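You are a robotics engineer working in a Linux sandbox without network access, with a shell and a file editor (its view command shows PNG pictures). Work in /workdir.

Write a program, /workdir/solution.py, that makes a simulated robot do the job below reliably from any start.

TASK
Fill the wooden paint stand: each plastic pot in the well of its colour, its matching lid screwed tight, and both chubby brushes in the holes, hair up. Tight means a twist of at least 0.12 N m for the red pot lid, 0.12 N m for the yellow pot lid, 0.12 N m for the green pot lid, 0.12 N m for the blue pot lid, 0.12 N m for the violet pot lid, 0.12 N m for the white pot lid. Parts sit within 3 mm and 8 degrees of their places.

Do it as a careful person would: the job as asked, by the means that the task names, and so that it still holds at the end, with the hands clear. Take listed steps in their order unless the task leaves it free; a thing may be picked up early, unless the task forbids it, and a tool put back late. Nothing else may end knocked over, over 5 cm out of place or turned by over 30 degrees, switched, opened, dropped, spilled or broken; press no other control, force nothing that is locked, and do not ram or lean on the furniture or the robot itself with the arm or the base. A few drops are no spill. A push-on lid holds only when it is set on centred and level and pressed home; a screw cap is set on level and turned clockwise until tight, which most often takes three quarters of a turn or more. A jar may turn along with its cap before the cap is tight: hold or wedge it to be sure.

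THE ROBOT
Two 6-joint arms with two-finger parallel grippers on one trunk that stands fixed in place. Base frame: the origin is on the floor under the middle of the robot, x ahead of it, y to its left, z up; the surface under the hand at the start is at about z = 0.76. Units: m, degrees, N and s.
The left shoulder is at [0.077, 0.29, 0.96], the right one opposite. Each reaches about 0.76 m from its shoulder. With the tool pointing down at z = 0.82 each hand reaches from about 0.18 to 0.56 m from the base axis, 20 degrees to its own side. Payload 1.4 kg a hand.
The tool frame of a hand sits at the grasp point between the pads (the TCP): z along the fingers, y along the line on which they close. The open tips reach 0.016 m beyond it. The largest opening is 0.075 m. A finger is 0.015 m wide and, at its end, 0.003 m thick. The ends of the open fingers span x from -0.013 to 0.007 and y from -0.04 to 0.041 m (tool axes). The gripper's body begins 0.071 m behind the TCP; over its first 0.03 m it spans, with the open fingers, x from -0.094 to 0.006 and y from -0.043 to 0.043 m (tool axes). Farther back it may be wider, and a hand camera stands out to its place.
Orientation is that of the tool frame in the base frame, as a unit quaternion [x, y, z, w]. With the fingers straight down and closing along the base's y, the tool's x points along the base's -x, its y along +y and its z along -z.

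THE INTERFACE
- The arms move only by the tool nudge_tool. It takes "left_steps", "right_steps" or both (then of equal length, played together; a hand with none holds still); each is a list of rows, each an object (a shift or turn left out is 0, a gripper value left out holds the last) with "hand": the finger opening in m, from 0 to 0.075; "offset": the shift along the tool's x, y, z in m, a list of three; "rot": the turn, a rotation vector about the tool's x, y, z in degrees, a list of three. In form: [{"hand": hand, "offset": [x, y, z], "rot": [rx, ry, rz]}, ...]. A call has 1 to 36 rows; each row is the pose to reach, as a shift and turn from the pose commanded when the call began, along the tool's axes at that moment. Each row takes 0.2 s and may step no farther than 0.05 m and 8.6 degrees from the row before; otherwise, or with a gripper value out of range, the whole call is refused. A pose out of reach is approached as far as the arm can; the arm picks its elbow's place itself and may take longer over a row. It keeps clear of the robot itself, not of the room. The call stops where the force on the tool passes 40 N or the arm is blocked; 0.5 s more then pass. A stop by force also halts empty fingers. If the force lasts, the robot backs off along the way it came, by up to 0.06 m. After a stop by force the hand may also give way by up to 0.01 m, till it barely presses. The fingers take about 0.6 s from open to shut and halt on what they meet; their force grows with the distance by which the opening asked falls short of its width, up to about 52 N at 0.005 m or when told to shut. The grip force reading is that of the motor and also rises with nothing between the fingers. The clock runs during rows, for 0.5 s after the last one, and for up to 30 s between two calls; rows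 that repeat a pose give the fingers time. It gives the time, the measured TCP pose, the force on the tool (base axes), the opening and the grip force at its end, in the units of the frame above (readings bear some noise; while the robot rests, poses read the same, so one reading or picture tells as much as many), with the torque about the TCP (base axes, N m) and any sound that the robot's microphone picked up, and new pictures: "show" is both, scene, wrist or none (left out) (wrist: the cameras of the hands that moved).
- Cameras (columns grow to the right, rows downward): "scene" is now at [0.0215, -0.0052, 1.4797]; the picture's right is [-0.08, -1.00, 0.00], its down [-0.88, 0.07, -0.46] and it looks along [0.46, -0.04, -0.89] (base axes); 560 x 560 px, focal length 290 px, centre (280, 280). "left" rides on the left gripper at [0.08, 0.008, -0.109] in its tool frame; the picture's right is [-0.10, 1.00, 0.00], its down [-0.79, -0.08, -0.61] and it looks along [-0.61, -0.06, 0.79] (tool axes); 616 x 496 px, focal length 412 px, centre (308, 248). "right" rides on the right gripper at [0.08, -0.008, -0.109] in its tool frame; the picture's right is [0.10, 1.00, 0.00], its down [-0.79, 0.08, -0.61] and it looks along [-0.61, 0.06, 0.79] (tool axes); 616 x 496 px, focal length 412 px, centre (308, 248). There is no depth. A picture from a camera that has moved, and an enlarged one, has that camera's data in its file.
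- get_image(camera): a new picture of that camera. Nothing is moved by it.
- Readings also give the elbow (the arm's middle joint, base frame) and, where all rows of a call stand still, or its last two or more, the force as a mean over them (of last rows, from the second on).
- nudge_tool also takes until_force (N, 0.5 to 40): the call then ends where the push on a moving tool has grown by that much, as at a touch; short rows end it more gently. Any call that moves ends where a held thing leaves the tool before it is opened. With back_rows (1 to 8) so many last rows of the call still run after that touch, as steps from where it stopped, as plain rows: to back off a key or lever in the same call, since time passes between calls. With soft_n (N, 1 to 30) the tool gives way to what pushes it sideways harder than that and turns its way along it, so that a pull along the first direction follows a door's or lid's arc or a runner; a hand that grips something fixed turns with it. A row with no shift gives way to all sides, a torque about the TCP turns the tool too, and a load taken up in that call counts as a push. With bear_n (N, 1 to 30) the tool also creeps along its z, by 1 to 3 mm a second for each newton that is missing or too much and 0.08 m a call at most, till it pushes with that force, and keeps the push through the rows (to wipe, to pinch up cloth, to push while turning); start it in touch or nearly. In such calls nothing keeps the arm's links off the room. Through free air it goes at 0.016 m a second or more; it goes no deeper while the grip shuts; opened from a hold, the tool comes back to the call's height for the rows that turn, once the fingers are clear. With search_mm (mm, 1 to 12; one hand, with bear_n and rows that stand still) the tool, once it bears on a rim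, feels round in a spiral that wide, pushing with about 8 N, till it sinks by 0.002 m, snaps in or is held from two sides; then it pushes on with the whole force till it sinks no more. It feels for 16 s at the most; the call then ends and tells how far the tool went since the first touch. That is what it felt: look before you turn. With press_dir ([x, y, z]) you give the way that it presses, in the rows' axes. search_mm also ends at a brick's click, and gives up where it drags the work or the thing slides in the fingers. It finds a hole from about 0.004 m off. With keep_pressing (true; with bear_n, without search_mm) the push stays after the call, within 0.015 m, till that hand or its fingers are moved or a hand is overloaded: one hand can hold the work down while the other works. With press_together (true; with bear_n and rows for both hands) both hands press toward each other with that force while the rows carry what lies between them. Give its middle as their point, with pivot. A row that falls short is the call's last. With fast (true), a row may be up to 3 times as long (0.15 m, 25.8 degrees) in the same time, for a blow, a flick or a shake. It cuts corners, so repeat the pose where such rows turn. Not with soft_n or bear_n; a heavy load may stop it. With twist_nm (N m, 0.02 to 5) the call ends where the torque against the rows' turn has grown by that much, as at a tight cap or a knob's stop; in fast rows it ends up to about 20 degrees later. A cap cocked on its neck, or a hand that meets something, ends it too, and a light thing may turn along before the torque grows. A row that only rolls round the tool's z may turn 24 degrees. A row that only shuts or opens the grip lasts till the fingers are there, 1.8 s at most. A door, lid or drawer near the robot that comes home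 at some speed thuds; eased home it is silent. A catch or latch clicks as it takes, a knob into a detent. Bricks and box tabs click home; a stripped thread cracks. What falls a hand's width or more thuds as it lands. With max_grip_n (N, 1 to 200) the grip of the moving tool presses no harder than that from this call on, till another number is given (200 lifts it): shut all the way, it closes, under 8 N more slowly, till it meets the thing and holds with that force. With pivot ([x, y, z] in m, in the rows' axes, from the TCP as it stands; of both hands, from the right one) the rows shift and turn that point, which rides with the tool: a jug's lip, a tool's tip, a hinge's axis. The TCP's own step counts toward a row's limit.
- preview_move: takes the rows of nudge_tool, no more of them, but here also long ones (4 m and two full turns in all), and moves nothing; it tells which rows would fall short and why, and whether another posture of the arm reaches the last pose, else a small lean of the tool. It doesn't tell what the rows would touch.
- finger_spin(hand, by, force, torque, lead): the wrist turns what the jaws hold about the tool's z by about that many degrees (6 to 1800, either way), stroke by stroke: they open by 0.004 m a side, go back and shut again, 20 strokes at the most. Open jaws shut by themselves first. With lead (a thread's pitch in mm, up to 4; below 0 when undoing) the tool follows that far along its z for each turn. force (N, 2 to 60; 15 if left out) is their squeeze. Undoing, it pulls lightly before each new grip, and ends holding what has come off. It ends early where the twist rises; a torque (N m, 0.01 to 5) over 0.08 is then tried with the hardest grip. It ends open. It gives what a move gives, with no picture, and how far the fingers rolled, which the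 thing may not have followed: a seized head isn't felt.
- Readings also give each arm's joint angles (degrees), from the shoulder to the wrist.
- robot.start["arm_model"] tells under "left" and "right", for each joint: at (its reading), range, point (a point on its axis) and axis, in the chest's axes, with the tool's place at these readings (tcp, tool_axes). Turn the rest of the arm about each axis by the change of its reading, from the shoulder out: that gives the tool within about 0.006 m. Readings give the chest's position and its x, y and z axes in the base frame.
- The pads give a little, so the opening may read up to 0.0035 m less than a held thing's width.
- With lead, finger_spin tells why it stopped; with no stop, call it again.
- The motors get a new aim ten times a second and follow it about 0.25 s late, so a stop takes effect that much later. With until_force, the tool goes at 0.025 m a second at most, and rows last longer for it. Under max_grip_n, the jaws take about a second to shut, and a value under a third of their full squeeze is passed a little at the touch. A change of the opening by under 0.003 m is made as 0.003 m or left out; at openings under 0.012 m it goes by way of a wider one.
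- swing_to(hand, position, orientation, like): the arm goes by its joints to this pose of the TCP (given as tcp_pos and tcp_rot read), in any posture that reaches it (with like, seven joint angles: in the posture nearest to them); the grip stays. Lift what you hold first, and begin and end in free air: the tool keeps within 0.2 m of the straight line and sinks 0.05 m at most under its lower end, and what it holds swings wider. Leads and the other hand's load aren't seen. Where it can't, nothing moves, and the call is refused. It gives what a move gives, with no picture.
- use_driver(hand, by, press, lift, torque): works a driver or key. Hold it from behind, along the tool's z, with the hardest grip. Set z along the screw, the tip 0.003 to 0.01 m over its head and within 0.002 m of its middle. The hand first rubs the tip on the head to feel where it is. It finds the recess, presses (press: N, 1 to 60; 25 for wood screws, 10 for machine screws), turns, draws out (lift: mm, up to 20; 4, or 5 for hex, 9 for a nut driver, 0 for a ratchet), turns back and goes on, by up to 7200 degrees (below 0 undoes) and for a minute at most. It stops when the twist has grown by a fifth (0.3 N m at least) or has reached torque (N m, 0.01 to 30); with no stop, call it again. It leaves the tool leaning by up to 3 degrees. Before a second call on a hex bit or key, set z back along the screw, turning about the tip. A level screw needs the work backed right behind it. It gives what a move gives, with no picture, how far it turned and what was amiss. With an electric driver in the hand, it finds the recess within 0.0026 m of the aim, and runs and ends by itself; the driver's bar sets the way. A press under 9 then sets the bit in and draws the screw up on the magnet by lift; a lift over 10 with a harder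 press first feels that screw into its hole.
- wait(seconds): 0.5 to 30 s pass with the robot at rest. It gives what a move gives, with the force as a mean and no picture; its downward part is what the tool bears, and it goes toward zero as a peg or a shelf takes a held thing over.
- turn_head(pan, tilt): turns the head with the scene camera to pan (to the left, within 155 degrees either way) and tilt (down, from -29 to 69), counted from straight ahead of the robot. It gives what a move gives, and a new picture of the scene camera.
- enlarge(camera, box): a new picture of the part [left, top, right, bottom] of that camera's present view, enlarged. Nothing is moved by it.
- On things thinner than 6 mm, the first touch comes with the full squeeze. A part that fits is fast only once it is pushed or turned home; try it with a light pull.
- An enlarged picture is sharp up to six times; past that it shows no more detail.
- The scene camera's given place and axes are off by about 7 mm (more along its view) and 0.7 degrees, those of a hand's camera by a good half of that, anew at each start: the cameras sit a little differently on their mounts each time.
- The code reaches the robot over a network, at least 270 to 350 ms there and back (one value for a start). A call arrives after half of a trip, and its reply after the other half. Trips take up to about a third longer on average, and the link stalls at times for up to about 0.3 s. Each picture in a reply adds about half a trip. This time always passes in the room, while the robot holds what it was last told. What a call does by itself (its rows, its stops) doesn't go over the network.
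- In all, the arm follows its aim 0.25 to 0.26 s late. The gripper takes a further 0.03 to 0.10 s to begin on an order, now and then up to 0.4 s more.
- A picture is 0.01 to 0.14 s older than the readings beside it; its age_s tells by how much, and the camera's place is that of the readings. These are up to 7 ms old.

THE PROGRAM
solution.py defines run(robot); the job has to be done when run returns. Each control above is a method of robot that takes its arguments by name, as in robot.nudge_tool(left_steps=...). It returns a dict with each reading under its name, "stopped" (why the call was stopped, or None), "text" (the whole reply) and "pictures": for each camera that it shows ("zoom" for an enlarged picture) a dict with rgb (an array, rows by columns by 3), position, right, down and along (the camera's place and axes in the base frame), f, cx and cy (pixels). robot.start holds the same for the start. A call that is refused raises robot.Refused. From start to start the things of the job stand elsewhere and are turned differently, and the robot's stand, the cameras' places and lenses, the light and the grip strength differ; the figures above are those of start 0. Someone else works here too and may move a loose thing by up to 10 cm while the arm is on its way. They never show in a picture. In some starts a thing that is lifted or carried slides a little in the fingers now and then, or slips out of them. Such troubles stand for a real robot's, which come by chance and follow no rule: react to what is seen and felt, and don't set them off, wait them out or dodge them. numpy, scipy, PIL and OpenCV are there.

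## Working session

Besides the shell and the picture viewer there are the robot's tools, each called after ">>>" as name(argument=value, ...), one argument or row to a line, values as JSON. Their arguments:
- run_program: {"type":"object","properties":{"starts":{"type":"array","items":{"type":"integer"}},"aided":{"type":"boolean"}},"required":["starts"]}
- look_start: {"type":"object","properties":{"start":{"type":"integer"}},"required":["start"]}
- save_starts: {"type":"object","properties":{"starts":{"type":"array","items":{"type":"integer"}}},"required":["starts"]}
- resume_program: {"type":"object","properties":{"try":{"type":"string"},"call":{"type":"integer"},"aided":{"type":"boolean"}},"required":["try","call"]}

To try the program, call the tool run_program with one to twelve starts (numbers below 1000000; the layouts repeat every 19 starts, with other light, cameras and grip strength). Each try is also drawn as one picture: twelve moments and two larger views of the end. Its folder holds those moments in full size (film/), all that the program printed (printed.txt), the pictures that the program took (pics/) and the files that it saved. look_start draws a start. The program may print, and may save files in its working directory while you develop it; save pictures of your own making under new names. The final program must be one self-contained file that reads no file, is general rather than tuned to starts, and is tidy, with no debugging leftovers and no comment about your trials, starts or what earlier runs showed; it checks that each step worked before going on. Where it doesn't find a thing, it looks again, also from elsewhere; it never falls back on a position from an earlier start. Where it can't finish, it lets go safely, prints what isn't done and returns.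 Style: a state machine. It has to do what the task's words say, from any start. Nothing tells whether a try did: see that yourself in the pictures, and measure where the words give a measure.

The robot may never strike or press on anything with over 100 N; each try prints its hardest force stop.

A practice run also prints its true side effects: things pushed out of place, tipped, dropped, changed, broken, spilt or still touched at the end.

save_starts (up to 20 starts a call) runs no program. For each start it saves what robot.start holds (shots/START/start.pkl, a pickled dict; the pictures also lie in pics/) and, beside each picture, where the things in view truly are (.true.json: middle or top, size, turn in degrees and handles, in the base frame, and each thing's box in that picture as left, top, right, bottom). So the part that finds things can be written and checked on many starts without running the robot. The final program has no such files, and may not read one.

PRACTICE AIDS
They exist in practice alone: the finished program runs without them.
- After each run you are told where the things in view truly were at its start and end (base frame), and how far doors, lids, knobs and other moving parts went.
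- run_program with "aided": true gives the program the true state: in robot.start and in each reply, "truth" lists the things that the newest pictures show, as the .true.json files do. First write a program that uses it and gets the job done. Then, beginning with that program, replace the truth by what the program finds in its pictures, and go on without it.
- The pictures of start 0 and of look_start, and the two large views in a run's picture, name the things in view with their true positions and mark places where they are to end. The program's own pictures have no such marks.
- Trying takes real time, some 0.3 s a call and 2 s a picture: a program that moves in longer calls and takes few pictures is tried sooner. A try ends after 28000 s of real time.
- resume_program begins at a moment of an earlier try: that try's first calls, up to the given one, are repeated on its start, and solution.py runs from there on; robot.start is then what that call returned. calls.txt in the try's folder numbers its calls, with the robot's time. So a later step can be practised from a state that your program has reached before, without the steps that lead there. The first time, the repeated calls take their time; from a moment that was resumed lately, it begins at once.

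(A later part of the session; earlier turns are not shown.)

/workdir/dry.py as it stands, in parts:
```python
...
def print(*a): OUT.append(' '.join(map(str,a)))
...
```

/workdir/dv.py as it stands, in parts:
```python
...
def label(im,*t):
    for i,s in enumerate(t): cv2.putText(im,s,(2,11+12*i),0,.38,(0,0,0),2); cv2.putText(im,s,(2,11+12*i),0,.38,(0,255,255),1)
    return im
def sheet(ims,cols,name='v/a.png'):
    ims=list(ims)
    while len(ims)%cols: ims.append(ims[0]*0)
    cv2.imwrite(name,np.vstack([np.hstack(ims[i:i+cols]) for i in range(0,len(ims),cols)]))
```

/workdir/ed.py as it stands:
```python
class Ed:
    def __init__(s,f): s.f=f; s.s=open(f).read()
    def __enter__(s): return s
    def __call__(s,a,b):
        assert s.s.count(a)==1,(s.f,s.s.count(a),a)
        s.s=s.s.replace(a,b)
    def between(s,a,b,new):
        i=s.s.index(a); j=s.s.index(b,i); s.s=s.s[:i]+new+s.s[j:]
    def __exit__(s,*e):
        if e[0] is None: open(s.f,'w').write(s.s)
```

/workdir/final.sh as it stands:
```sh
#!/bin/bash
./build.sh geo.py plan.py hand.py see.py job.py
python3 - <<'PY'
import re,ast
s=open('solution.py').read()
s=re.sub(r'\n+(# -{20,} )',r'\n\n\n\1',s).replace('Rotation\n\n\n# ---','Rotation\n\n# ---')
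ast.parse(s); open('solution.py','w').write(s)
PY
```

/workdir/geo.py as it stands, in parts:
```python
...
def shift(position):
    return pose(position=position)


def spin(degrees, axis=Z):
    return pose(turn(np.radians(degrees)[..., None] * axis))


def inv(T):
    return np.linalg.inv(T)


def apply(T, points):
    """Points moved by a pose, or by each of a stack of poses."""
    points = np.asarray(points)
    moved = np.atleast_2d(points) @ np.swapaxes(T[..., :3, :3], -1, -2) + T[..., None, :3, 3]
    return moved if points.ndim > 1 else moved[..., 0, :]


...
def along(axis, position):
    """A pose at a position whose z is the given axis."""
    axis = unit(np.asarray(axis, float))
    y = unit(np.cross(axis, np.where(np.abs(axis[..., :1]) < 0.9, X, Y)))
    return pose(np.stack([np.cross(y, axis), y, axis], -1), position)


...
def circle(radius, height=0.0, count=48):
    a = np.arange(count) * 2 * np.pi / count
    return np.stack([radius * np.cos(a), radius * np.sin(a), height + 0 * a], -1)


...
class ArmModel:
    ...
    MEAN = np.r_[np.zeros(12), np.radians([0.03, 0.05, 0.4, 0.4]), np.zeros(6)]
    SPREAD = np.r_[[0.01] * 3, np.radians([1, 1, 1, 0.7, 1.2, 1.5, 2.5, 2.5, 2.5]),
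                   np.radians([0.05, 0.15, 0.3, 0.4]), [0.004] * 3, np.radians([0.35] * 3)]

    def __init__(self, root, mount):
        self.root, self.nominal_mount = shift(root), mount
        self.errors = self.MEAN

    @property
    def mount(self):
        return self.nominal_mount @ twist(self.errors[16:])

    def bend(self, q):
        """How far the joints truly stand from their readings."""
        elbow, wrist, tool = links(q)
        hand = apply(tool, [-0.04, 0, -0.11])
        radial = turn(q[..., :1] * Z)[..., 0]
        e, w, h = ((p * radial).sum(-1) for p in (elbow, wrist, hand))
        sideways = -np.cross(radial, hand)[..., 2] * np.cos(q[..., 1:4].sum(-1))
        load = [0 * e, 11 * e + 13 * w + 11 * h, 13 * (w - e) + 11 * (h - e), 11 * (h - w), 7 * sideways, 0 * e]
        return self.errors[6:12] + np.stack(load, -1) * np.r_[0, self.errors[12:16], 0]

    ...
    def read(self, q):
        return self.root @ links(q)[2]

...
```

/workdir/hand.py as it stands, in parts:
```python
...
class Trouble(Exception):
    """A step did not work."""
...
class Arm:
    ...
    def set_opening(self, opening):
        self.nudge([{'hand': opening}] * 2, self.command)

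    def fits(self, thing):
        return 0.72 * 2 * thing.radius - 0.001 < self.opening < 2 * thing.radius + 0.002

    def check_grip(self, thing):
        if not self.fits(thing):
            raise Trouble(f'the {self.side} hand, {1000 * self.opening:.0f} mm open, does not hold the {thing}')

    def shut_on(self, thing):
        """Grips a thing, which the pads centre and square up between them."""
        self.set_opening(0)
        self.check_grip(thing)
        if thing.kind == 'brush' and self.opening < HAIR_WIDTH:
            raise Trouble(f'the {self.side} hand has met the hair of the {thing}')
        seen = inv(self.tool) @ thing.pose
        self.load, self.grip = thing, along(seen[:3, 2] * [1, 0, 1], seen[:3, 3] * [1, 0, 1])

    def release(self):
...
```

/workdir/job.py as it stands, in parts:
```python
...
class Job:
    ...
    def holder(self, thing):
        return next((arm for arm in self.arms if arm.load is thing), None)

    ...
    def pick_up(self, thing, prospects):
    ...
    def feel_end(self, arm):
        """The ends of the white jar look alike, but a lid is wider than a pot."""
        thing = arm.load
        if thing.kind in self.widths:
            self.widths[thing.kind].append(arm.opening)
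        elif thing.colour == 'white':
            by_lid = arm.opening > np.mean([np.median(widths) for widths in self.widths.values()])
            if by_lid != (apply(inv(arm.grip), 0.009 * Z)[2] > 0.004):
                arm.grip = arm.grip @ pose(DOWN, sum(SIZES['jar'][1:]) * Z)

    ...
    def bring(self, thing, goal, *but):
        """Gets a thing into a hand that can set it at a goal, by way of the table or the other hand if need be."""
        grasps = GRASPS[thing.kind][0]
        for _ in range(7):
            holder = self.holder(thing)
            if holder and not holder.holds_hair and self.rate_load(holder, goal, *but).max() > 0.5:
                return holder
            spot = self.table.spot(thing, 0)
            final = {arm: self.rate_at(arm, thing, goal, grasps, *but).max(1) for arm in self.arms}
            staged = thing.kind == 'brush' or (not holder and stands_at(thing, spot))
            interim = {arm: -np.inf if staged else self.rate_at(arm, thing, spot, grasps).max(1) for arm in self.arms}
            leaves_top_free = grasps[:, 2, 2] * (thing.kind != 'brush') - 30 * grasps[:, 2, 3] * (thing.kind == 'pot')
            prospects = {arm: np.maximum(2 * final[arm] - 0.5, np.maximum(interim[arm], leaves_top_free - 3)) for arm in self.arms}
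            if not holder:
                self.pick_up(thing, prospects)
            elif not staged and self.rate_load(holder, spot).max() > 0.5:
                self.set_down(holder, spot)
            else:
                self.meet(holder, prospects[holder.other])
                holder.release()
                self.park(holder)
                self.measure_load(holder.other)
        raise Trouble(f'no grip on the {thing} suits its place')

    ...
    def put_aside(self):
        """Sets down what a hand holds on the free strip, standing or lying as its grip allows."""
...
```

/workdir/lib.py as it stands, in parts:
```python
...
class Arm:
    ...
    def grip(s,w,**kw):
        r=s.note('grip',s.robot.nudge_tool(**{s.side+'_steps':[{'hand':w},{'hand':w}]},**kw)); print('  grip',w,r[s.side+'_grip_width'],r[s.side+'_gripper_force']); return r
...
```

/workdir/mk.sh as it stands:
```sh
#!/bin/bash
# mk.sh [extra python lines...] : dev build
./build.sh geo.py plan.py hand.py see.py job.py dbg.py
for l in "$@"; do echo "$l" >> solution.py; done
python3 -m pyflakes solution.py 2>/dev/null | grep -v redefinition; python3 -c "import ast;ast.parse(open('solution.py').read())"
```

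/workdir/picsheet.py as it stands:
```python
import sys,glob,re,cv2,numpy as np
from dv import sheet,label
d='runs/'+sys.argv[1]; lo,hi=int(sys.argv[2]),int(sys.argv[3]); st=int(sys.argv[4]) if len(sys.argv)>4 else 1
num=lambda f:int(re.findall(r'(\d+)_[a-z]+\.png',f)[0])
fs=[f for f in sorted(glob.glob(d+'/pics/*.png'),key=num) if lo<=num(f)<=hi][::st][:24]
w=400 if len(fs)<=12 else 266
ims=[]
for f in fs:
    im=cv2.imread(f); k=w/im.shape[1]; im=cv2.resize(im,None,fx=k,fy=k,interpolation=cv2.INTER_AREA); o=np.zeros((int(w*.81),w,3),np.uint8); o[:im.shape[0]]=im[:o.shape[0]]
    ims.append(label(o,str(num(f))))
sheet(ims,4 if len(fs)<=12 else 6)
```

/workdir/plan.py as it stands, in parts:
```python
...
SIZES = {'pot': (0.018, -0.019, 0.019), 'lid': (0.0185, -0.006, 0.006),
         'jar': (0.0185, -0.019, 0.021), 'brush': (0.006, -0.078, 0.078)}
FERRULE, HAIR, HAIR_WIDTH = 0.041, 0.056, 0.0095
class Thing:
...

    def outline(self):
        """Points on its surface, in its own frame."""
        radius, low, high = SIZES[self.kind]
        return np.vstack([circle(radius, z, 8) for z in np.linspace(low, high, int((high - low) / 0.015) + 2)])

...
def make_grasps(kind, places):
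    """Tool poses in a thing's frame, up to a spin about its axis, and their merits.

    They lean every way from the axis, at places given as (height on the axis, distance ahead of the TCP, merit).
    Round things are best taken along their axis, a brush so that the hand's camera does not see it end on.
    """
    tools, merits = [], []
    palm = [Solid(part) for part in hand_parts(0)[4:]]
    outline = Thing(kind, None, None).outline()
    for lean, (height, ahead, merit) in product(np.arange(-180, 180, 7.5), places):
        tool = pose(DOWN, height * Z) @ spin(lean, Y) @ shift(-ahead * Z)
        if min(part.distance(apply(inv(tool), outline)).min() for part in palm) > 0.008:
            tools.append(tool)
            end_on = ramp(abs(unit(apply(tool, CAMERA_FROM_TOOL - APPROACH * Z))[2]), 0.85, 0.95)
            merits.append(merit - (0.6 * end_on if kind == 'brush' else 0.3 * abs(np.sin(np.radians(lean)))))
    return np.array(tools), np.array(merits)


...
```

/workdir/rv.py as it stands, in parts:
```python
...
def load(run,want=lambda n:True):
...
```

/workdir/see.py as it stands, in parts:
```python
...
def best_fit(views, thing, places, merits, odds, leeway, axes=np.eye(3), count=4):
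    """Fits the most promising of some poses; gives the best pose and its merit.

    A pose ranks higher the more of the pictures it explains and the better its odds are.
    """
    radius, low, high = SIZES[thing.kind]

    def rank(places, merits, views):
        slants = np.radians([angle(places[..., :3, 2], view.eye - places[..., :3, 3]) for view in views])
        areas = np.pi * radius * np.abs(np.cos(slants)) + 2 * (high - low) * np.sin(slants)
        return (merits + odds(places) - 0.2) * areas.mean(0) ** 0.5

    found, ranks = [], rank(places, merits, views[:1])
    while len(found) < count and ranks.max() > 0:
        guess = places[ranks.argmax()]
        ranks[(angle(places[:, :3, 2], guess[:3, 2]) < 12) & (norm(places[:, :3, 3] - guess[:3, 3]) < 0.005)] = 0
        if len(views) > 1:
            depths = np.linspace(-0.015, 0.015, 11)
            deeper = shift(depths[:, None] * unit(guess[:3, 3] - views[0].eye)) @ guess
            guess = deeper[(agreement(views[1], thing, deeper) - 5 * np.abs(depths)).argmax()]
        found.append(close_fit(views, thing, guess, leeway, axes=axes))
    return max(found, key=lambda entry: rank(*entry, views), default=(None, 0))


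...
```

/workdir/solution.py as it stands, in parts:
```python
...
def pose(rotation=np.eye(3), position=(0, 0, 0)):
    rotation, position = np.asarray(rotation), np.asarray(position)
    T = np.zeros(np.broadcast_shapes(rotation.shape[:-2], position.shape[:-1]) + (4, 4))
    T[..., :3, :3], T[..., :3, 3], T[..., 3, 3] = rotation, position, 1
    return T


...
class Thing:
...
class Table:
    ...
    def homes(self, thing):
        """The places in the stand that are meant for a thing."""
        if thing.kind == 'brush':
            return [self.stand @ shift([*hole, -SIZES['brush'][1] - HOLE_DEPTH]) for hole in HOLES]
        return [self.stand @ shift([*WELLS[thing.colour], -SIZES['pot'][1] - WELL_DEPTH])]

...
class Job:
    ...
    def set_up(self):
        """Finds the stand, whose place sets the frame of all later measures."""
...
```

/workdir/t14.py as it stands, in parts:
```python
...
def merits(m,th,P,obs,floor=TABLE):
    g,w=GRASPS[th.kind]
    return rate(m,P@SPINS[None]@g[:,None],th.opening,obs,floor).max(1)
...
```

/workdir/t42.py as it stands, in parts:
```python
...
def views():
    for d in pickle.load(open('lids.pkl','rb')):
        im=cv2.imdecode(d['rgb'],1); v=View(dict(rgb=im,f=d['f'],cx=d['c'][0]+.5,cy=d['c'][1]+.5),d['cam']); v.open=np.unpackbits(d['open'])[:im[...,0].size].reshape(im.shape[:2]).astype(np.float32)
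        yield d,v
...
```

```bash
cd /workdir && for r in 059_start152 059_start156 060_start171 049_start101 049_start103 049_start104; do echo == $r; grep -n -B7 -m1 "no hand can get" runs/$r/log.txt | cut -c1-170; grep "^END" runs/$r/log.txt; done; cat dv.py | head -40
```

```text
== 059_start152
327-  INSPECT green jar 0.73 [-1.1  0.8 -0.1] tilt 2.6
328-  INSPECT violet jar 0.77 [-0.5  0.8 -0. ] tilt 3.7
329-  INSPECT yellow jar 0.61 [-1.6  0.3 -0.1] tilt 3.7
330-  INSPECT blue jar 0.77 [-1.7  1.3 -0.2] tilt 4.5
331-  lost ['white pot']
332-#1673 seek white t=3133 real=2107
333-#1681 stage_pot white t=3133 real=2127
334:trouble: no hand can get at the white pot
END #2025 t=3897 real=2610 done 8 troubles 9
== 059_start156
359-  INSPECT violet jar 0.75 [-1.5  0.5 -0.1] tilt 1.4
360-  INSPECT yellow jar 0.60 [-1.3 -0.7 -0.1] tilt 2.2
361-  INSPECT blue jar 0.73 [-1.4  0.3 -0.1] tilt 2.4
362-  INSPECT white jar 0.82 [-1.2 -0.1 -0.1] tilt 0.9
363-  INSPECT chubby brush 0.72 [-0.6  0.5 -0.1] tilt 0.3
364-  lost []
365-#1498 plant_brush chubby brush t=3084 real=1976
366:trouble: no hand can get at the chubby brush
END #1516 t=3084 real=2011 done 7 troubles 9
== 060_start171
136-#843 recover yellow t=1504 real=988
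137-#845 survey yellow t=1508 real=990
138-  INSPECT red jar 0.68 [-1.3  0.  -0.1] tilt 3.0
139-  INSPECT green jar 0.72 [-2.1  0.7 -0.1] tilt 2.9
140-  INSPECT violet jar 0.74 [-1.4  0.3 -0.1] tilt 4.4
141-  lost []
142-#849 stage_pot yellow t=1514 real=1003
143:trouble: no hand can get at the yellow pot
END #1857 t=3442 real=2188 done 7 troubles 10
== 049_start101
343-#1892 inspect_brush chubby brush t=3545 real=2278
344-  #1898 anchor [ 1.  -2.2  0.9] [ 0.2 -0.  -0.1]
345-  #1902 anchor [-1.1  0.5  0.7] [ 0.1 -0.   0.2]
346-  INSPECT chubby brush 0.91 [ 0.4 -0.5 -1.2] tilt 0.3
347-#1904 survey chubby brush t=3587 real=2291
348-  lost []
349-#1907 plant_brush chubby brush t=3587 real=2298
350:trouble: no hand can get at the chubby brush
END #1925 t=3587 real=2319 done 7 troubles 14
== 049_start103
274-  #1510 LAG left cmd [425.5  83.1 767.2] read [431.7  89.7 783.2] deg [ 0.1 -1.1 -0.6] q [-11.3  51.9  91.7  27.5  50.5 -10.4]
275-trouble: the left hand, 0 mm open, does not hold the chubby brush
276-#1511 recover chubby brush t=2893 real=1796
277-  #1512 LAG left cmd [425.5  83.1 767.2] read [427.3  79.1 782.8] deg [3.1 0.  0.3] q [-12.2  53.1  91.4  26.5  53.5 -10.2]
278-#1513 survey chubby brush t=2896 real=1798
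279-  lost []
280-#1518 plant_brush chubby brush t=2903 real=1827
281:trouble: no hand can get at the chubby brush
END #1527 t=2903 real=1846 done 7 troubles 9
== 049_start104
323-  #1677 anchor [ 0.1  0.3 -0.6] [-0.  -0.  -0.3]
324-  INSPECT chubby brush 0.14 [ 0.4 -4.6 -0.5] tilt 3.1
325-trouble: the chubby brush does not stand upright in its hole
326-#1679 recover chubby brush t=3190 real=2010
327-#1679 survey chubby brush t=3190 real=2010
328-  lost []
329-#1682 plant_brush chubby brush t=3190 real=2017
330:trouble: no hand can get at the chubby brush
END #1738 t=3230 real=2192 done 7 troubles 14
from see import *
import pickle,glob,time,sys
np.set_printoptions(precision=2,suppress=True,linewidth=170)
def crop(v,centre,half,size=240,draw=()):
    c=v.pixels(np.array(centre)); h=half*v.focal/apply(inv(v.camera),np.array(centre))[2]; k=size/(2*h)
    M=np.array([[k,0,size/2-k*c[0]],[0,k,size/2-k*c[1]]])
    im=cv2.warpAffine((v.rgb[...,::-1]*255).astype(np.uint8),M,(size,size),flags=cv2.INTER_CUBIC)
    for looks,P,col in draw:
        pts=v.pixels(apply(P,looks.contour(apply(inv(P),v.eye))[0]))@M[:,:2].T+M[:,2]
        for p in pts.round().astype(int):
            if 0<=p[0]<size and 0<=p[1]<size: im[p[1],p[0]]=col
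    return im
def label(im,*t):
    for i,s in enumerate(t): cv2.putText(im,s,(2,11+12*i),0,.38,(0,0,0),2); cv2.putText(im,s,(2,11+12*i),0,.38,(0,255,255),1)
    return im
def sheet(ims,cols,name='v/a.png'):
    ims=list(ims)
    while len(ims)%cols: ims.append(ims[0]*0)
    cv2.imwrite(name,np.vstack([np.hstack(ims[i:i+cols]) for i in range(0,len(ims),cols)]))
```

```bash
cd /workdir && cat > t83.py <<'EOF'
from dv import *
ims=[]
for r in '059_start152 059_start156 060_start171 049_start101 049_start103 049_start104'.split():
    import re
    log=open(f'runs/{r}/log.txt').read().split('\n'); i=next(i for i,l in enumerate(log) if 'no hand can get' in l)
    n=int(re.match(r'#(\d+)',log[i-1])[1])
    f=sorted(glob.glob(f'runs/{r}/state_%04d_*.pkl'%n))[-1]; D=pickle.load(open(f,'rb'))
    st=D['table']['stand']
    t=D['task']; th=[D['table']['things'][t]] if isinstance(t,int) else [x for x in D['table']['things'] if x[1]==t]
    for k,c,p in th:
        if p is not None: q=inv(st)@p; print(r,n,k,c,'abs',p[:3,3]*1e3,'rel stand',q[:3,3]*1e3,'axis',q[:3,2])
    V=pickle.load(open(f'runs/{r}/views.pkl','rb'))
    ks=[k for k in V if k<=n][-11:]
    p=th[0][2]
    best=None
    for k in ks:
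        cam,foc,cen=V[k][:3]; im=cv2.imdecode(V[k][4],1); q=apply(inv(cam),p[:3,3]); px=q[:2]/q[2]*foc+cen
        d=min(px[0],px[1],im.shape[1]-px[0],im.shape[0]-px[1])
        if best is None or d>best[0]: best=(d,im,px)
    d,im,px=best; im=im.copy(); cv2.circle(im,tuple(px.astype(int)),30,(0,0,255),1)
    k=520/im.shape[1]; im=cv2.resize(im,None,fx=k,fy=k); o=np.zeros((420,520,3),np.uint8); o[:im.shape[0]]=im[:420]; ims.append(label(o,r))
sheet(ims,3)
EOF
python3 t83.py
```

```text
059_start152 1681 pot white abs [ 898.61 -431.54  778.21] rel stand [ 477.12 -366.14   -9.79] axis [-0.94 -0.35 -0.01]
059_start152 1681 lid white abs [316.01   8.32 766.24] rel stand [-112.31   64.53  -21.76] axis [ 0. -0.  1.]
059_start156 1498 brush chubby abs [603.98 -41.6  784.42] rel stand [ 85.66 -97.34  -3.58] axis [ 0.26  0.97 -0.02]
060_start171 849 lid yellow abs [ 411.59 -472.13  774.01] rel stand [  -2.86 -426.23  -13.99] axis [ 0. -0.  1.]Traceback (most recent call last):
  File "/workdir/t83.py", line 17, in <module>
    cam,foc,cen=V[k][:3]; im=cv2.imdecode(V[k][4],1); q=apply(inv(cam),p[:3,3]); px=q[:2]/q[2]*foc+cen
                                                                       ~^^^^^^
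TypeError: 'NoneType' object is not subscriptable
```

View /workdir/v/a.png

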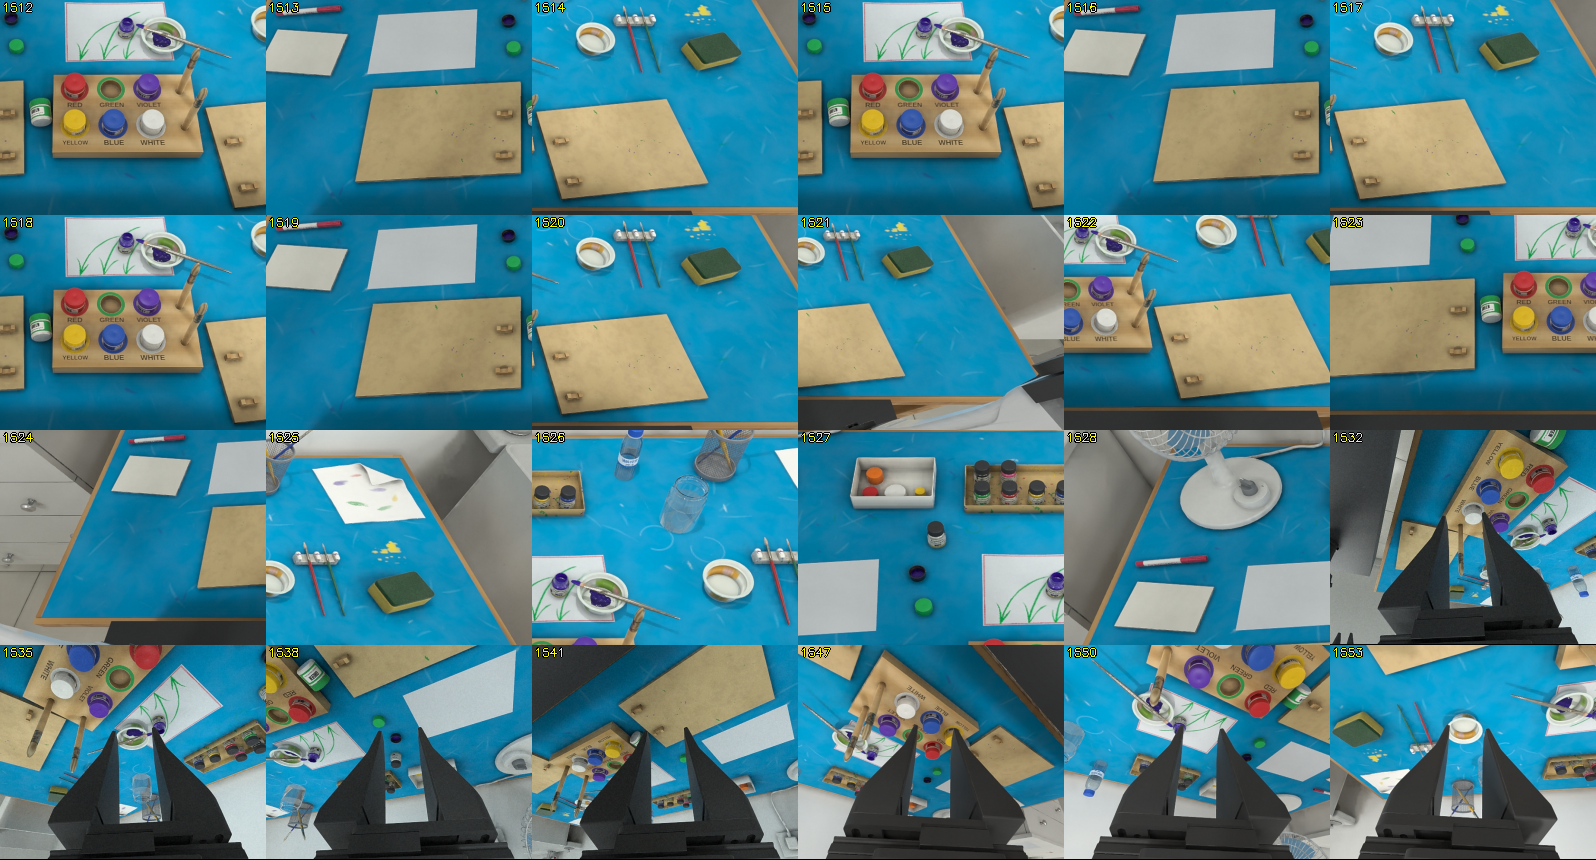

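```bash
cd /workdir && python3 - <<'EOF'
s=open('t83.py').read()
s=s.replace("f=sorted(glob.glob(f'runs/{r}/state_%04d_*.pkl'%n))[-1]","f=glob.glob(f'runs/{r}/state_%04d_%s.pkl'%(n,log[i-1].split()[1]))[0]")
open('t83.py','w').write(s)
EOF
python3 t83.py
```

```text
059_start152 1681 pot white abs [ 898.61 -431.54  778.21] rel stand [ 477.12 -366.14   -9.79] axis [-0.94 -0.35 -0.01]
059_start152 1681 lid white abs [316.01   8.32 766.24] rel stand [-112.31   64.53  -21.76] axis [ 0. -0.  1.]
059_start156 1498 brush chubby abs [603.98 -41.6  784.42] rel stand [ 85.66 -97.34  -3.58] axis [ 0.26  0.97 -0.02]
060_start171 849 pot yellow abs [363.25 157.7  786.15] rel stand [-50.59 203.66  -1.85] axis [0.97 0.22 0.  ]
060_start171 849 lid yellow abs [ 411.59 -472.13  774.01] rel stand [  -2.86 -426.23  -13.99] axis [ 0. -0.  1.]
049_start101 1907 brush chubby abs [ 683.9  -170.88  768.02] rel stand [ 106.76 -118.51  -19.98] axis [ 0.96 -0.26  0.04]
049_start103 1518 brush chubby abs [382.58  74.59 766.66] rel stand [-26.32 131.43 -21.34] axis [ 1.    0.01 -0.01]
049_start104 1682 brush chubby abs [ 569.76 -162.84  766.79] rel stand [  95.42 -117.53  -21.21] axis [ 0.95 -0.3   0.01]
```

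View /workdir/v/a.png

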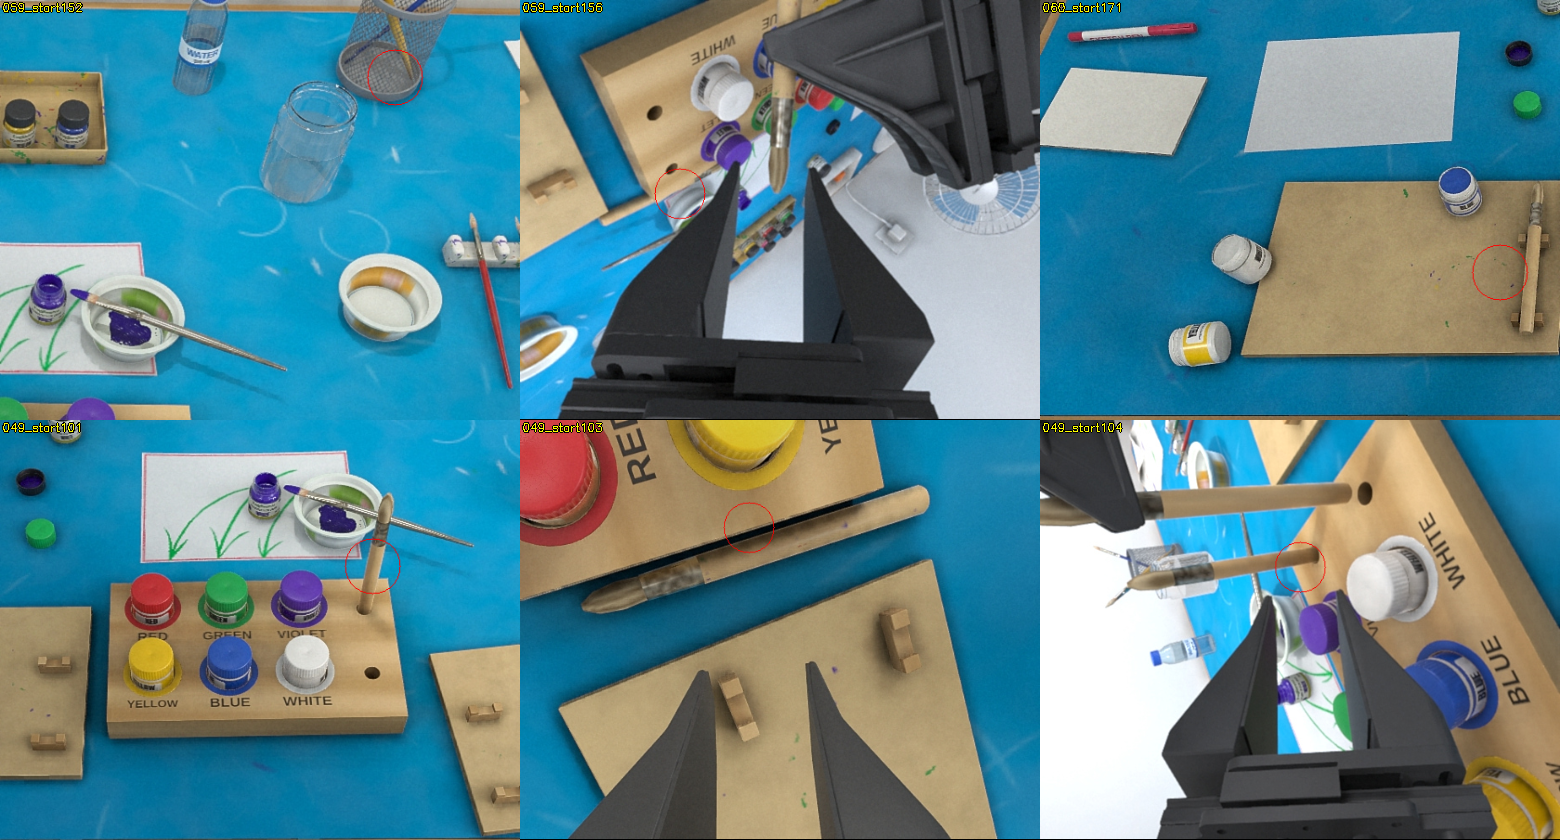

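```bash
cd /workdir && cat > ed7.py <<'EOF'
from ed import Ed
with Ed('plan.py') as e:
    e('''    Round things are best taken along their axis, a brush so that the hand's camera does not see it end on.
    """
''','''    Round things are best taken along their axis, a brush so that the hand's camera does not see it end on.
    As a last resort, a pot or a jar is pinched by its ends.
    """
''')
    e('''    return np.array(tools), np.array(merits)
''','''    if kind in ('pot', 'jar'):
        tools.extend(spin(np.array([90.0, -90]), X) @ shift(-0.008 * Z))
        merits.extend([-20, -20])
    return np.array(tools), np.array(merits)
''')
with Ed('hand.py') as e:
    e('''    def outline(self):
        """Points on the hand''','''    @property
    def holds_ends(self):
        return abs(self.grip[1, 2]) > 0.7

    def outline(self):
        """Points on the hand''')
    e('''        return 0.72 * 2 * thing.radius - 0.001 < self.opening < 2 * thing.radius + 0.002
''','''        radius, low, high = SIZES[thing.kind]
        width = high - low + 0.002 if self.holds_ends else 2 * radius
        return 0.72 * width - 0.001 < self.opening < width + 0.002
''')
    e('''        self.set_opening(0)
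        self.check_grip(thing)
        if thing.kind == 'brush' and self.opening < HAIR_WIDTH:
            raise Trouble(f'the {self.side} hand has met the hair of the {thing}')
        seen = inv(self.tool) @ thing.pose
        self.load, self.grip = thing, along(seen[:3, 2] * [1, 0, 1], seen[:3, 3] * [1, 0, 1])
''','''        self.set_opening(0)
        self.grip = seen = inv(self.tool) @ thing.pose
        self.check_grip(thing)
        if thing.kind == 'brush' and self.opening < HAIR_WIDTH:
            raise Trouble(f'the {self.side} hand has met the hair of the {thing}')
        self.load, self.grip = thing, along(seen[:3, 2] * (Y if self.holds_ends else X + Z), seen[:3, 3] * (X + Z))
''')
with Ed('job.py') as e:
    e('''        thing = arm.load
        if thing.kind in self.widths:
''','''        thing = arm.load
        if arm.holds_ends:
            return
        if thing.kind in self.widths:
''')
    e('''                self.pick_up(thing, prospects)
            elif not staged''','''                self.pick_up(thing, prospects)
            elif holder.holds_ends:
                self.put_aside()
            elif not staged''')
EOF
python3 ed7.py; grep -n "^X, Y, Z\|^def spin" -A4 geo.py | head -20; grep -n "class Camera" -A45 see.py; sed -n 415,432p runs/063_start2019/calls.txt
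```

```text
23:X, Y, Z = np.eye(3)
24-DOWN = np.diag([-1.0, 1.0, -1.0])
25-
26-
27-def norm(v):
--
60:def spin(degrees, axis=Z):
61-    return pose(turn(np.radians(degrees)[..., None] * axis))
62-
63-
64-def inv(T):
89:class Camera:
90-    def __init__(self, robot, name):
91-        self.robot, self.name, self.first = robot, name, robot.start['pictures'][name]
92-        self.gains = np.ones(3)
93-
94-    def balance(self, view, stand):
95-        """Takes out the colour cast that a view shows on the stand's wood, unless that is no wood at all."""
96-        pixels = view.pixels(apply(stand, np.vstack([circle(0.03) + [*well, 0] for well in WELLS.values()])))
97-        gains = self.gains * WOOD / (np.median(view.sample(view.rgb, pixels[None])[0], 0) + 1e-3)
98-        if gains.max() < min(1.6 * gains.min(), 2):
99-            self.gains = gains
100-
101-    def shows(self, place, in_front, points):
102-        """For each point, 0 to 1: whether a picture from a pose would show it."""
103-        view = View(self.first, place, in_front)
104-        return view.sample(view.open, view.pixels(points).reshape(-1, points.shape[-2], 2)).reshape(points.shape[:-1])
105-
106-    def view(self, place, around=None, in_front=()):
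107-        """A new picture from this true pose, enlarged around some points if any are given."""
108-        if around is None:
109-            return View(self.robot.get_image(camera=self.name)['pictures'][self.name], place, in_front, self.gains)
110-        pixels, size = View(self.first, place).pixels(around), np.array(self.first['rgb'].shape[1::-1])
111-        half = np.clip(np.ptp(pixels, axis=0) / size, 0.15, 1).max() * size / 2
112-        middle = np.clip((pixels.min(0) + pixels.max(0)) / 2, half, size - half)
113-        frame = np.r_[middle - half, middle + half].round().astype(int).tolist()
114-        return View(self.robot.enlarge(camera=self.name, box=frame)['pictures']['zoom'], place, in_front, self.gains)
115-
116-
117-def contrast(a, b, clear=0.06):
118-    """0 to 1: how clearly two colours differ."""
119-    step = norm(a - b) / (norm(a + b) / 2 + 0.2)
120-    return step**2 / (step**2 + clear**2)
121-
122-
123-# ---------------------------------------------------------------- what things look like
124-
125-
126-class StandLooks:
127-    """The top of the stand: coloured rings and dark holes in wood. Face 0 is the background."""
128-
129-    SPAN = 0.3
130-    MIDDLES = np.array([(*place, 0) for place in (*WELLS.values(), *HOLES)])
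131-    RADII = np.array([0.025] * len(WELLS) + [0.00675] * len(HOLES))
132-    FACES = np.r_[2 + np.arange(len(WELLS)), 0, 0]
133-    paints = [None, 'wood', *WELLS]
134-
415 875.8 s wait
416 876.2 s enlarge
417 881.1 s nudge_tool
418 882.5 s wait
419 883.0 s enlarge
420 885.1 s nudge_tool
421 886.2 s nudge_tool
422 887.4 s nudge_tool
423 888.7 s nudge_tool
424 889.9 s nudge_tool
425 891.2 s nudge_tool
426 892.6 s nudge_tool
427 894.7 s nudge_tool
428 896.0 s wait
429 896.5 s enlarge
430 901.8 s nudge_tool
431 903.1 s wait
432 903.6 s enlarge
```

```bash
cd /workdir && sed -n 428,452p runs/063_start2019/calls.txt; cat >> dbg.py <<'EOF'

# resuming a try of the final build: rebuild a start from the present moment
class Again:
    def __init__(s,robot):
        s.r=robot; s.Refused=robot.Refused; r=robot.wait(seconds=.5); s.cmd={}
        for side in ('left','right'):
            robot.swing_to(hand=side,position=list(r[side+'_tcp_pos']),orientation=list(r[side+'_tcp_rot']))
            s.cmd[side]=pose(Rotation.from_quat(r[side+'_tcp_rot']).as_matrix(),r[side+'_tcp_pos'])
        s.start=dict(robot.wait(seconds=.5)); s.start['pictures']={c:robot.get_image(camera=c)['pictures'][c] for c in ('scene','left','right')}
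    def __getattr__(s,k): return getattr(s.r,k)
def resumed(done,covered,tight=()):
    global run,PRE
    _run=run
    def run(robot):
        global PRE
        A=Again(robot)
        def PRE(J):
            for a in J.arms: a.command=A.cmd[a.side]
            J.set_up()
            for c in done:
                jar=Thing('jar',c,None); jar.pose=J.table.homes(jar)[0]; J.table.paints[c]=[jar]; J.done[jar]=.6
            for c in covered: J.table.paints[c]=[Thing('jar',c,None)]; J.covered.add(c)
            J.tight|=set(tight); J.widths={'pot':[.0345],'lid':[.0356]}
            return J.survey
        _run(A)
EOF
./mk.sh "STOP=lambda J,n:len(J.done)>1 or sum(J.troubles.values())>4" "FORCE=24" "resumed(['red'],['green'])"; tail -3 solution.py
```

```text
428 896.0 s wait
429 896.5 s enlarge
430 901.8 s nudge_tool
431 903.1 s wait
432 903.6 s enlarge
433 905.4 s nudge_tool
434 906.6 s nudge_tool
435 907.7 s nudge_tool
436 909.4 s nudge_tool
437 910.8 s nudge_tool
438 912.9 s nudge_tool
439 921.7 s nudge_tool
440 925.2 s nudge_tool
441 926.4 s nudge_tool
442 932.3 s nudge_tool
443 933.8 s nudge_tool
444 935.1 s wait
445 935.6 s enlarge
446 940.0 s nudge_tool
447 941.3 s wait
448 941.8 s enlarge
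449 943.8 s nudge_tool
450 944.9 s nudge_tool
451 946.1 s nudge_tool
452 947.4 s nudge_tool
STOP=lambda J,n:len(J.done)>1 or sum(J.troubles.values())>4
FORCE=24
resumed(['red'],['green'])
```

```bash
cd /workdir && awk '{print $1,$4}' runs/063_start2019/calls.txt | awk '$2=="enlarge"{n++; if(n==1)s=$1; next} {if(n>=3)print s,n; n=0}' | head; sed -n 405,416p runs/063_start2019/calls.txt
```

```text
6 4
276 4
404 9
585 4
617 3
827 4
1006 11
1080 4
1269 12
1310 3
405 833.9 s enlarge
406 834.7 s enlarge
407 843.6 s enlarge
408 844.4 s enlarge
409 845.2 s enlarge
410 855.3 s enlarge
411 856.0 s enlarge
412 856.9 s enlarge
413 868.6 s nudge_tool
414 874.4 s nudge_tool
415 875.8 s wait
416 876.2 s enlarge
```

>>> resume_program(
  try="063_start2019",
  call=412,
  aided=true,
)

```text
start 2019: the program ran to its end; ended at 1420 s after 260 calls; force stops 0; side effects: none; picture: runs/064_start2019/film.png
truly, at the start (base frame, m): red paint pot middle [0.235, 0.271, 0.783], turned 1.0 degrees; yellow paint pot middle [0.241, 0.205, 0.783], turned -2.0 degrees; green paint pot middle [0.383, 0.16, 0.787], turned 30.0 degrees; blue paint pot middle [0.259, 0.337, 0.787], turned 16.0 degrees; violet paint pot middle [0.322, 0.28, 0.787], turned -18.0 degrees; white paint pot middle [0.441, 0.341, 0.783], turned -172.0 degrees; chubby paintbrush middle [0.35, 0.105, 0.784], turned -87.0 degrees; chubby paintbrush middle [0.298, -0.289, 0.784], turned -84.0 degrees; red pot lid middle [0.235, -0.38, 0.774], turned -11.0 degrees; yellow pot lid middle [0.34, -0.527, 0.774], turned 129.0 degrees; green pot lid middle [0.375, -0.409, 0.774], turned 1.0 degrees; blue pot lid middle [0.271, -0.431, 0.774], turned -84.0 degrees; violet pot lid middle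 [0.299, -0.349, 0.774], turned -75.0 degrees; white pot lid middle [0.235, -0.491, 0.774], turned -89.0 degrees; paint pot board middle [0.344, 0.218, 0.771], turned -87.0 degrees; paint stand middle [0.365, -0.1, 0.774], turned -90.0 degrees
truly, at the end (base frame, m): red paint pot middle [0.411, -0.014, 0.794], turned 145.0 degrees; yellow paint pot middle [0.241, 0.205, 0.783], turned -2.0 degrees; green paint pot middle [0.411, -0.079, 0.794], turned -114.0 degrees; blue paint pot middle [0.259, 0.337, 0.787], turned 16.0 degrees; violet paint pot middle [0.322, 0.28, 0.787], turned -18.0 degrees; white paint pot middle [0.441, 0.341, 0.783], turned -172.0 degrees; chubby paintbrush middle [0.35, 0.105, 0.784], turned -88.0 degrees; chubby paintbrush middle [0.297, -0.289, 0.784], turned -84.0 degrees; red pot lid middle [0.411, -0.014, 0.809], turned -36.0 degrees; yellow pot lid middle [0.339, -0.527, 0.774], turned 129.0 degrees; green pot lid middle [0.411, -0.079, 0.809], turned -174.0 degrees; blue pot lid middle [0.271, -0.431, 0.774], turned -84.0 degrees; violet pot lid middle [0.299, -0.349, 0.774], turned -75.0 degrees; white pot lid middle [0.235, -0.49, 0.774], turned -89.0 degrees; lid board middle [0.309, -0.399, 0.771], turned -84.0 degrees; postcard-size canvas board middle [0.515, 0.525, 0.762], turned -95.0 degrees
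END #253 t=1419 real=338 done 2 troubles 0
```

```bash
cd /workdir && grep -v anchor runs/064_start2019/log.txt | cut -c1-170 | head -60; ls runs/064_start2019/pics | grep png | sort -n | tr '\n' ' '
```

```text
#0 set_up  t=862 real=0
  stand [ 363.7 -102.   788. ] off [-1.3 -2.   0. ]
#2 survey  t=862 real=2
  INSPECT red jar 0.68 [-1.5 -0.8 -0.1] tilt 5.1
  lost []
#5 calibrate  t=862 real=19
#26 calibrate  t=938 real=49
#48 stage_pot green t=993 real=72
  #53 rest green jar 1  [367.2  45.1 777.9] m0.72 err [ 0.5  0.2 -0.1] tilt 90/89
  #56 rest green jar 2  [366.4  45.4 777.7] m0.70 err [-0.4  0.5 -0.3] tilt 90/89
  #63 take right green jar grip [-0.9 -0.   7.5] lean -0/-57.3 w 39.0
  #66 held right green jar 1  moved [ 1.3  0.4 -0.8] 0.5 deg m0.75 err [ 0.1 -0.8  1.1] tilt 91/89
#66 put_aside green t=1032 real=92
  #77 rest green jar 1  [250.  -13.  778.7] m0.70 err [-1.8  0.   0.7] tilt 90/89
  #80 rest green jar 2  [249.5 -12.7 778.5] m0.72 err [-2.3  0.4  0.5] tilt 89/89
  #87 take left green jar grip [-8.3 -0.   6. ] lean -82/0.0 w 34.6
  #90 held left green jar 1  moved [ 0.1 -0.2 -0.3] 0.4 deg m0.67 err [-2.  -0.   1.1] tilt 89/89
  #96 held left green jar 1  moved [-1.8  1.   2.5] 1.6 deg m0.72 err [-1.7  0.8 -0.8] tilt 148/149
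  LEANT 4 margins 3.5 -> 8.7
  #100 held left green jar 2  moved [-2.4  0.6  2. ] 1.4 deg m0.72 err [-1.1  0.1 -1.3] tilt 149/149
  #107 take right green jar grip [ 4.4  0.  13.7] lean 142/-0.0 w 34.3
  #107 met at [-120.9  -29.9  869.4] axis [ 0.3  0.4 -0.9]
  #113 held right green jar 1  moved [ 0.5  0.2 -1.4] 1.0 deg m0.66 err [ 0.2 -0.9  0. ] tilt 150/149
  #120 held right green jar 1  moved [-2.7 -1.8  0.9] 1.0 deg m0.75 err [-0.3 -0.8 -1.5] tilt 90/91
  #123 held right green jar 2  moved [-2.1 -0.3  1.4] 0.7 deg m0.78 err [ 0.1  0.2 -0.3] tilt 90/91
  #130 take left green jar grip [-4.3  0.  22.7] lean 15/-0.0 w 35.9
  #130 met at [  0.1 -30.5 868. ] axis [-0.5  0.9 -0. ]
  #135 held left green jar 1  moved [-2.2 -0.  -0.6] 15.7 deg m0.85 err [1.4 0.9 1. ] tilt 100/91
  #138 held left green jar 2  moved [-0.1 -1.6  0. ] 0.7 deg m0.81 err [-0.9 -0.6  1.8] tilt 91/91
  #138 held left green jar 1  moved [0.7 0.9 1.6] 0.6 deg m0.81 err [-0.4 -1.9  0.4] tilt 91/91
  #143 held left green jar 1  moved [ 0.6  0.1 -0.4] 0.6 deg m0.87 err [-1.3 -1.1 -1.3] tilt 1/1
  #146 held left green jar 2  moved [ 0.1  0.  -1.5] 0.2 deg m0.79 err [-0.9 -0.5  0.3] tilt 1/1
  #146 held left green jar 1  moved [ 0.7 -0.1  0.6] 0.5 deg m0.87 err [-1.4 -1.2 -0. ] tilt 1/1
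  #153 down left [248.7 -42.1 779. ]
#153 screw_lid green t=1237 real=227
  #184 HANGS True 0.99
  #186 held left green jar 1  moved [ 1.9 -0.4  1.1] 1.4 deg m0.85 err [-0.4  0.8 -1.8] tilt 2/2
#186 tighten_lid green t=1296 real=260
  #193 held left green jar 1  moved [ 2.3 -0.5 -1.4] 0.6 deg m0.76 err [-3.1 -0.1  0.9] tilt 89/90
  LEANT 4 margins 2.1 -> 6.1
  #196 held left green jar 2  moved [ 0.4  1.  -2. ] 0.1 deg m0.73 err [-1.2  0.4 -0.6] tilt 90/90
  #203 take right green jar grip [ 0.9  0.  15.4] lean 180/0.0 w 34.6
  #203 met at [-59.5  -1.2 977.3] axis [-0.  1.  0.]
  twists True 11 0 7 2 3 5 8 13 14 21 29 33
  #221 held left green jar 1  moved [-0.4  0.2  0.4] 0.7 deg m0.72 err [-1.5 -2.1 -0.2] tilt 89/90
#221 seat_jar green t=1363 real=305
  #225 held left green jar 1  moved [ 0.1 -0.3 -0.1] 0.4 deg m0.78 err [-1.2 -0.8 -1.7] tilt 0/1
  #247 INSERT left green jar True h -1.9 [ 1.   0.2 -1.9] tilt 0.7 grip [ 1.8 -0.5 28.8] lean 2/-0.1 w 35.9 lands 17 beside [0. 0.]
  SEATED green jar off [ 1. -1.  0.] tilt 0
#250 inspect_jar green t=1410 real=334
  INSPECT green jar 0.68 [-0.2 -0.2 -0. ] tilt 0.4
not done: violet
not done: yellow
not done: blue
not done: white
not done: chubby brush
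not done: chubby brush
glides 17 [2.2 3.9 5.1 5.3]
END #253 t=1419 real=338 done 2 troubles 0
461_zoom.png 466_scene.png 467_left.png 468_right.png 469_scene.png 470_zoom.png 471_zoom.png 472_zoom.png 473_zoom.png 477_left.png 480_left.png 483_left.png 487_left.png 490_left.png 493_left.png 499_right.png 502_right.png 506_right.png 509_right.png 513_right.png 516_right.png 523_zoom.png 527_zoom.png 537_zoom.png 548_zoom.png 552_zoom.png 562_zoom.png 568_zoom.png 572_zoom.png 586_zoom.png 593_zoom.png 596_zoom.png 609_zoom.png 612_zoom.png 617_zoom.png 620_zoom.png 631_zoom.png 659_zoom.png 661_zoom.png 669_zoom.png 672_zoom.png 697_zoom.png 701_zoom.png 703_left.png 727_left.png 730_zoom.png 
```

```bash
cd /workdir && python3 picsheet.py 064_start2019 523 596
```

```text
(no output)
```

View /workdir/v/a.png

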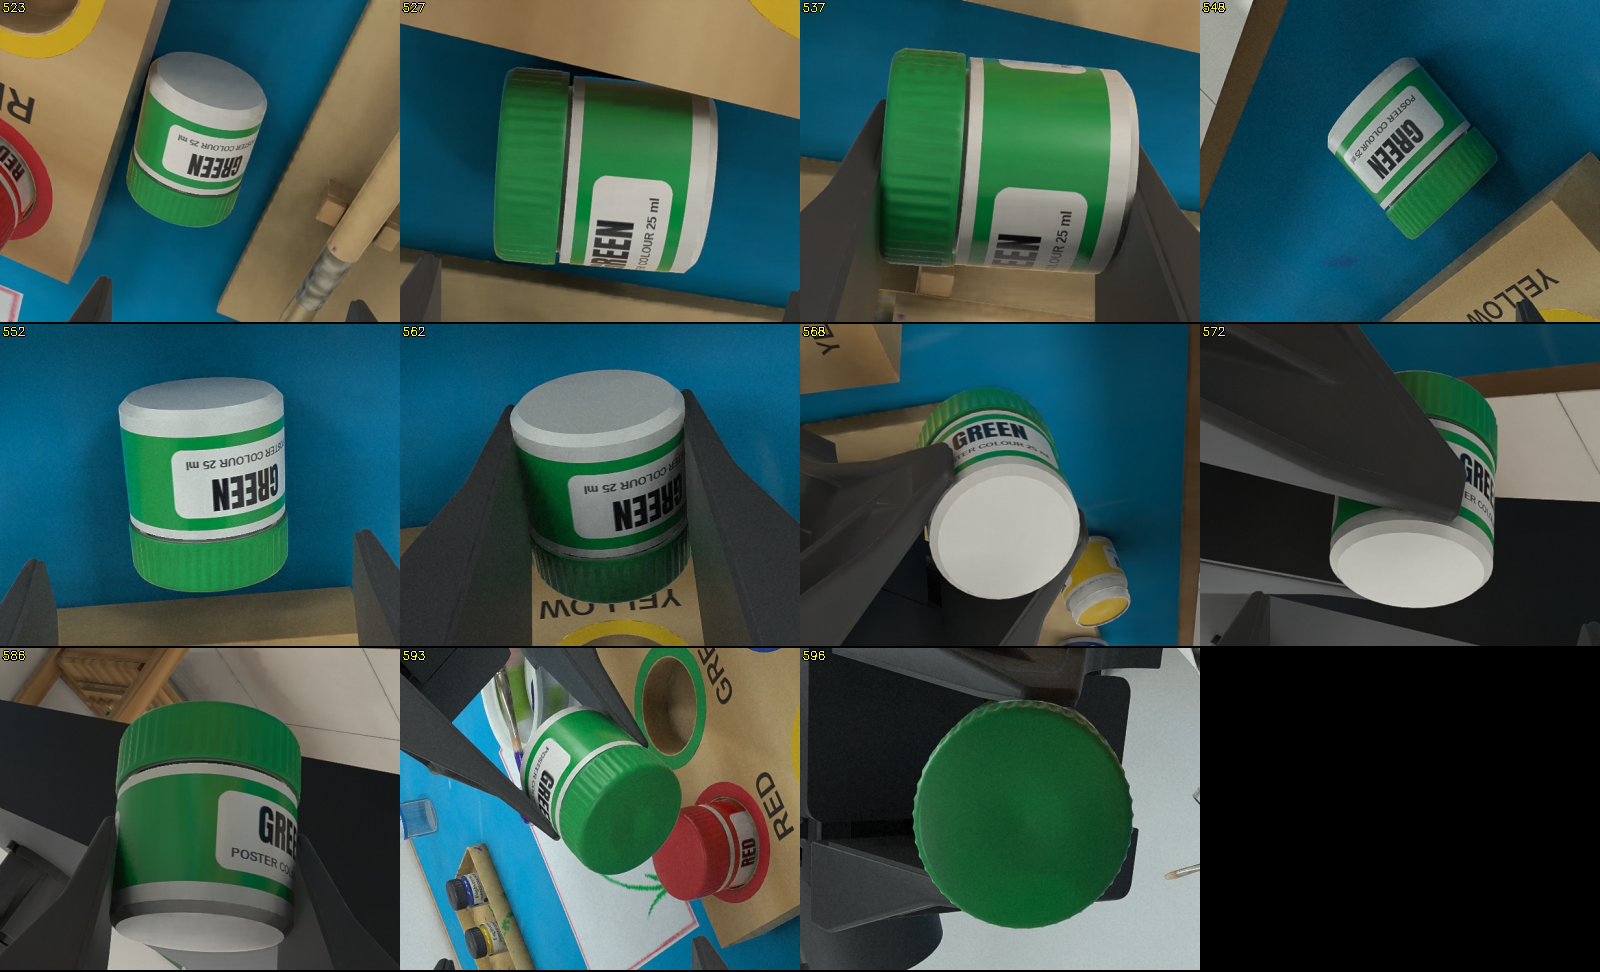

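```bash
cd /workdir && ./final.sh && mkdir -p old/v16 && cp solution.py geo.py plan.py hand.py see.py job.py old/v16/ && ./mk.sh "STOP=lambda J,n:sum(J.troubles.values())>18" "FORCE=24" "DROPS={'pot':.09,'lid':.05,'jar':.07,'brush':.22}; EARLY=False" && tail -3 solution.py && (echo 061_start172; echo 061_start177) | OMP_NUM_THREADS=1 timeout 200 xargs -P 2 -n 1 sh -c 'true'
```

```text
STOP=lambda J,n:sum(J.troubles.values())>18
FORCE=24
DROPS={'pot':.09,'lid':.05,'jar':.07,'brush':.22}; EARLY=False
```

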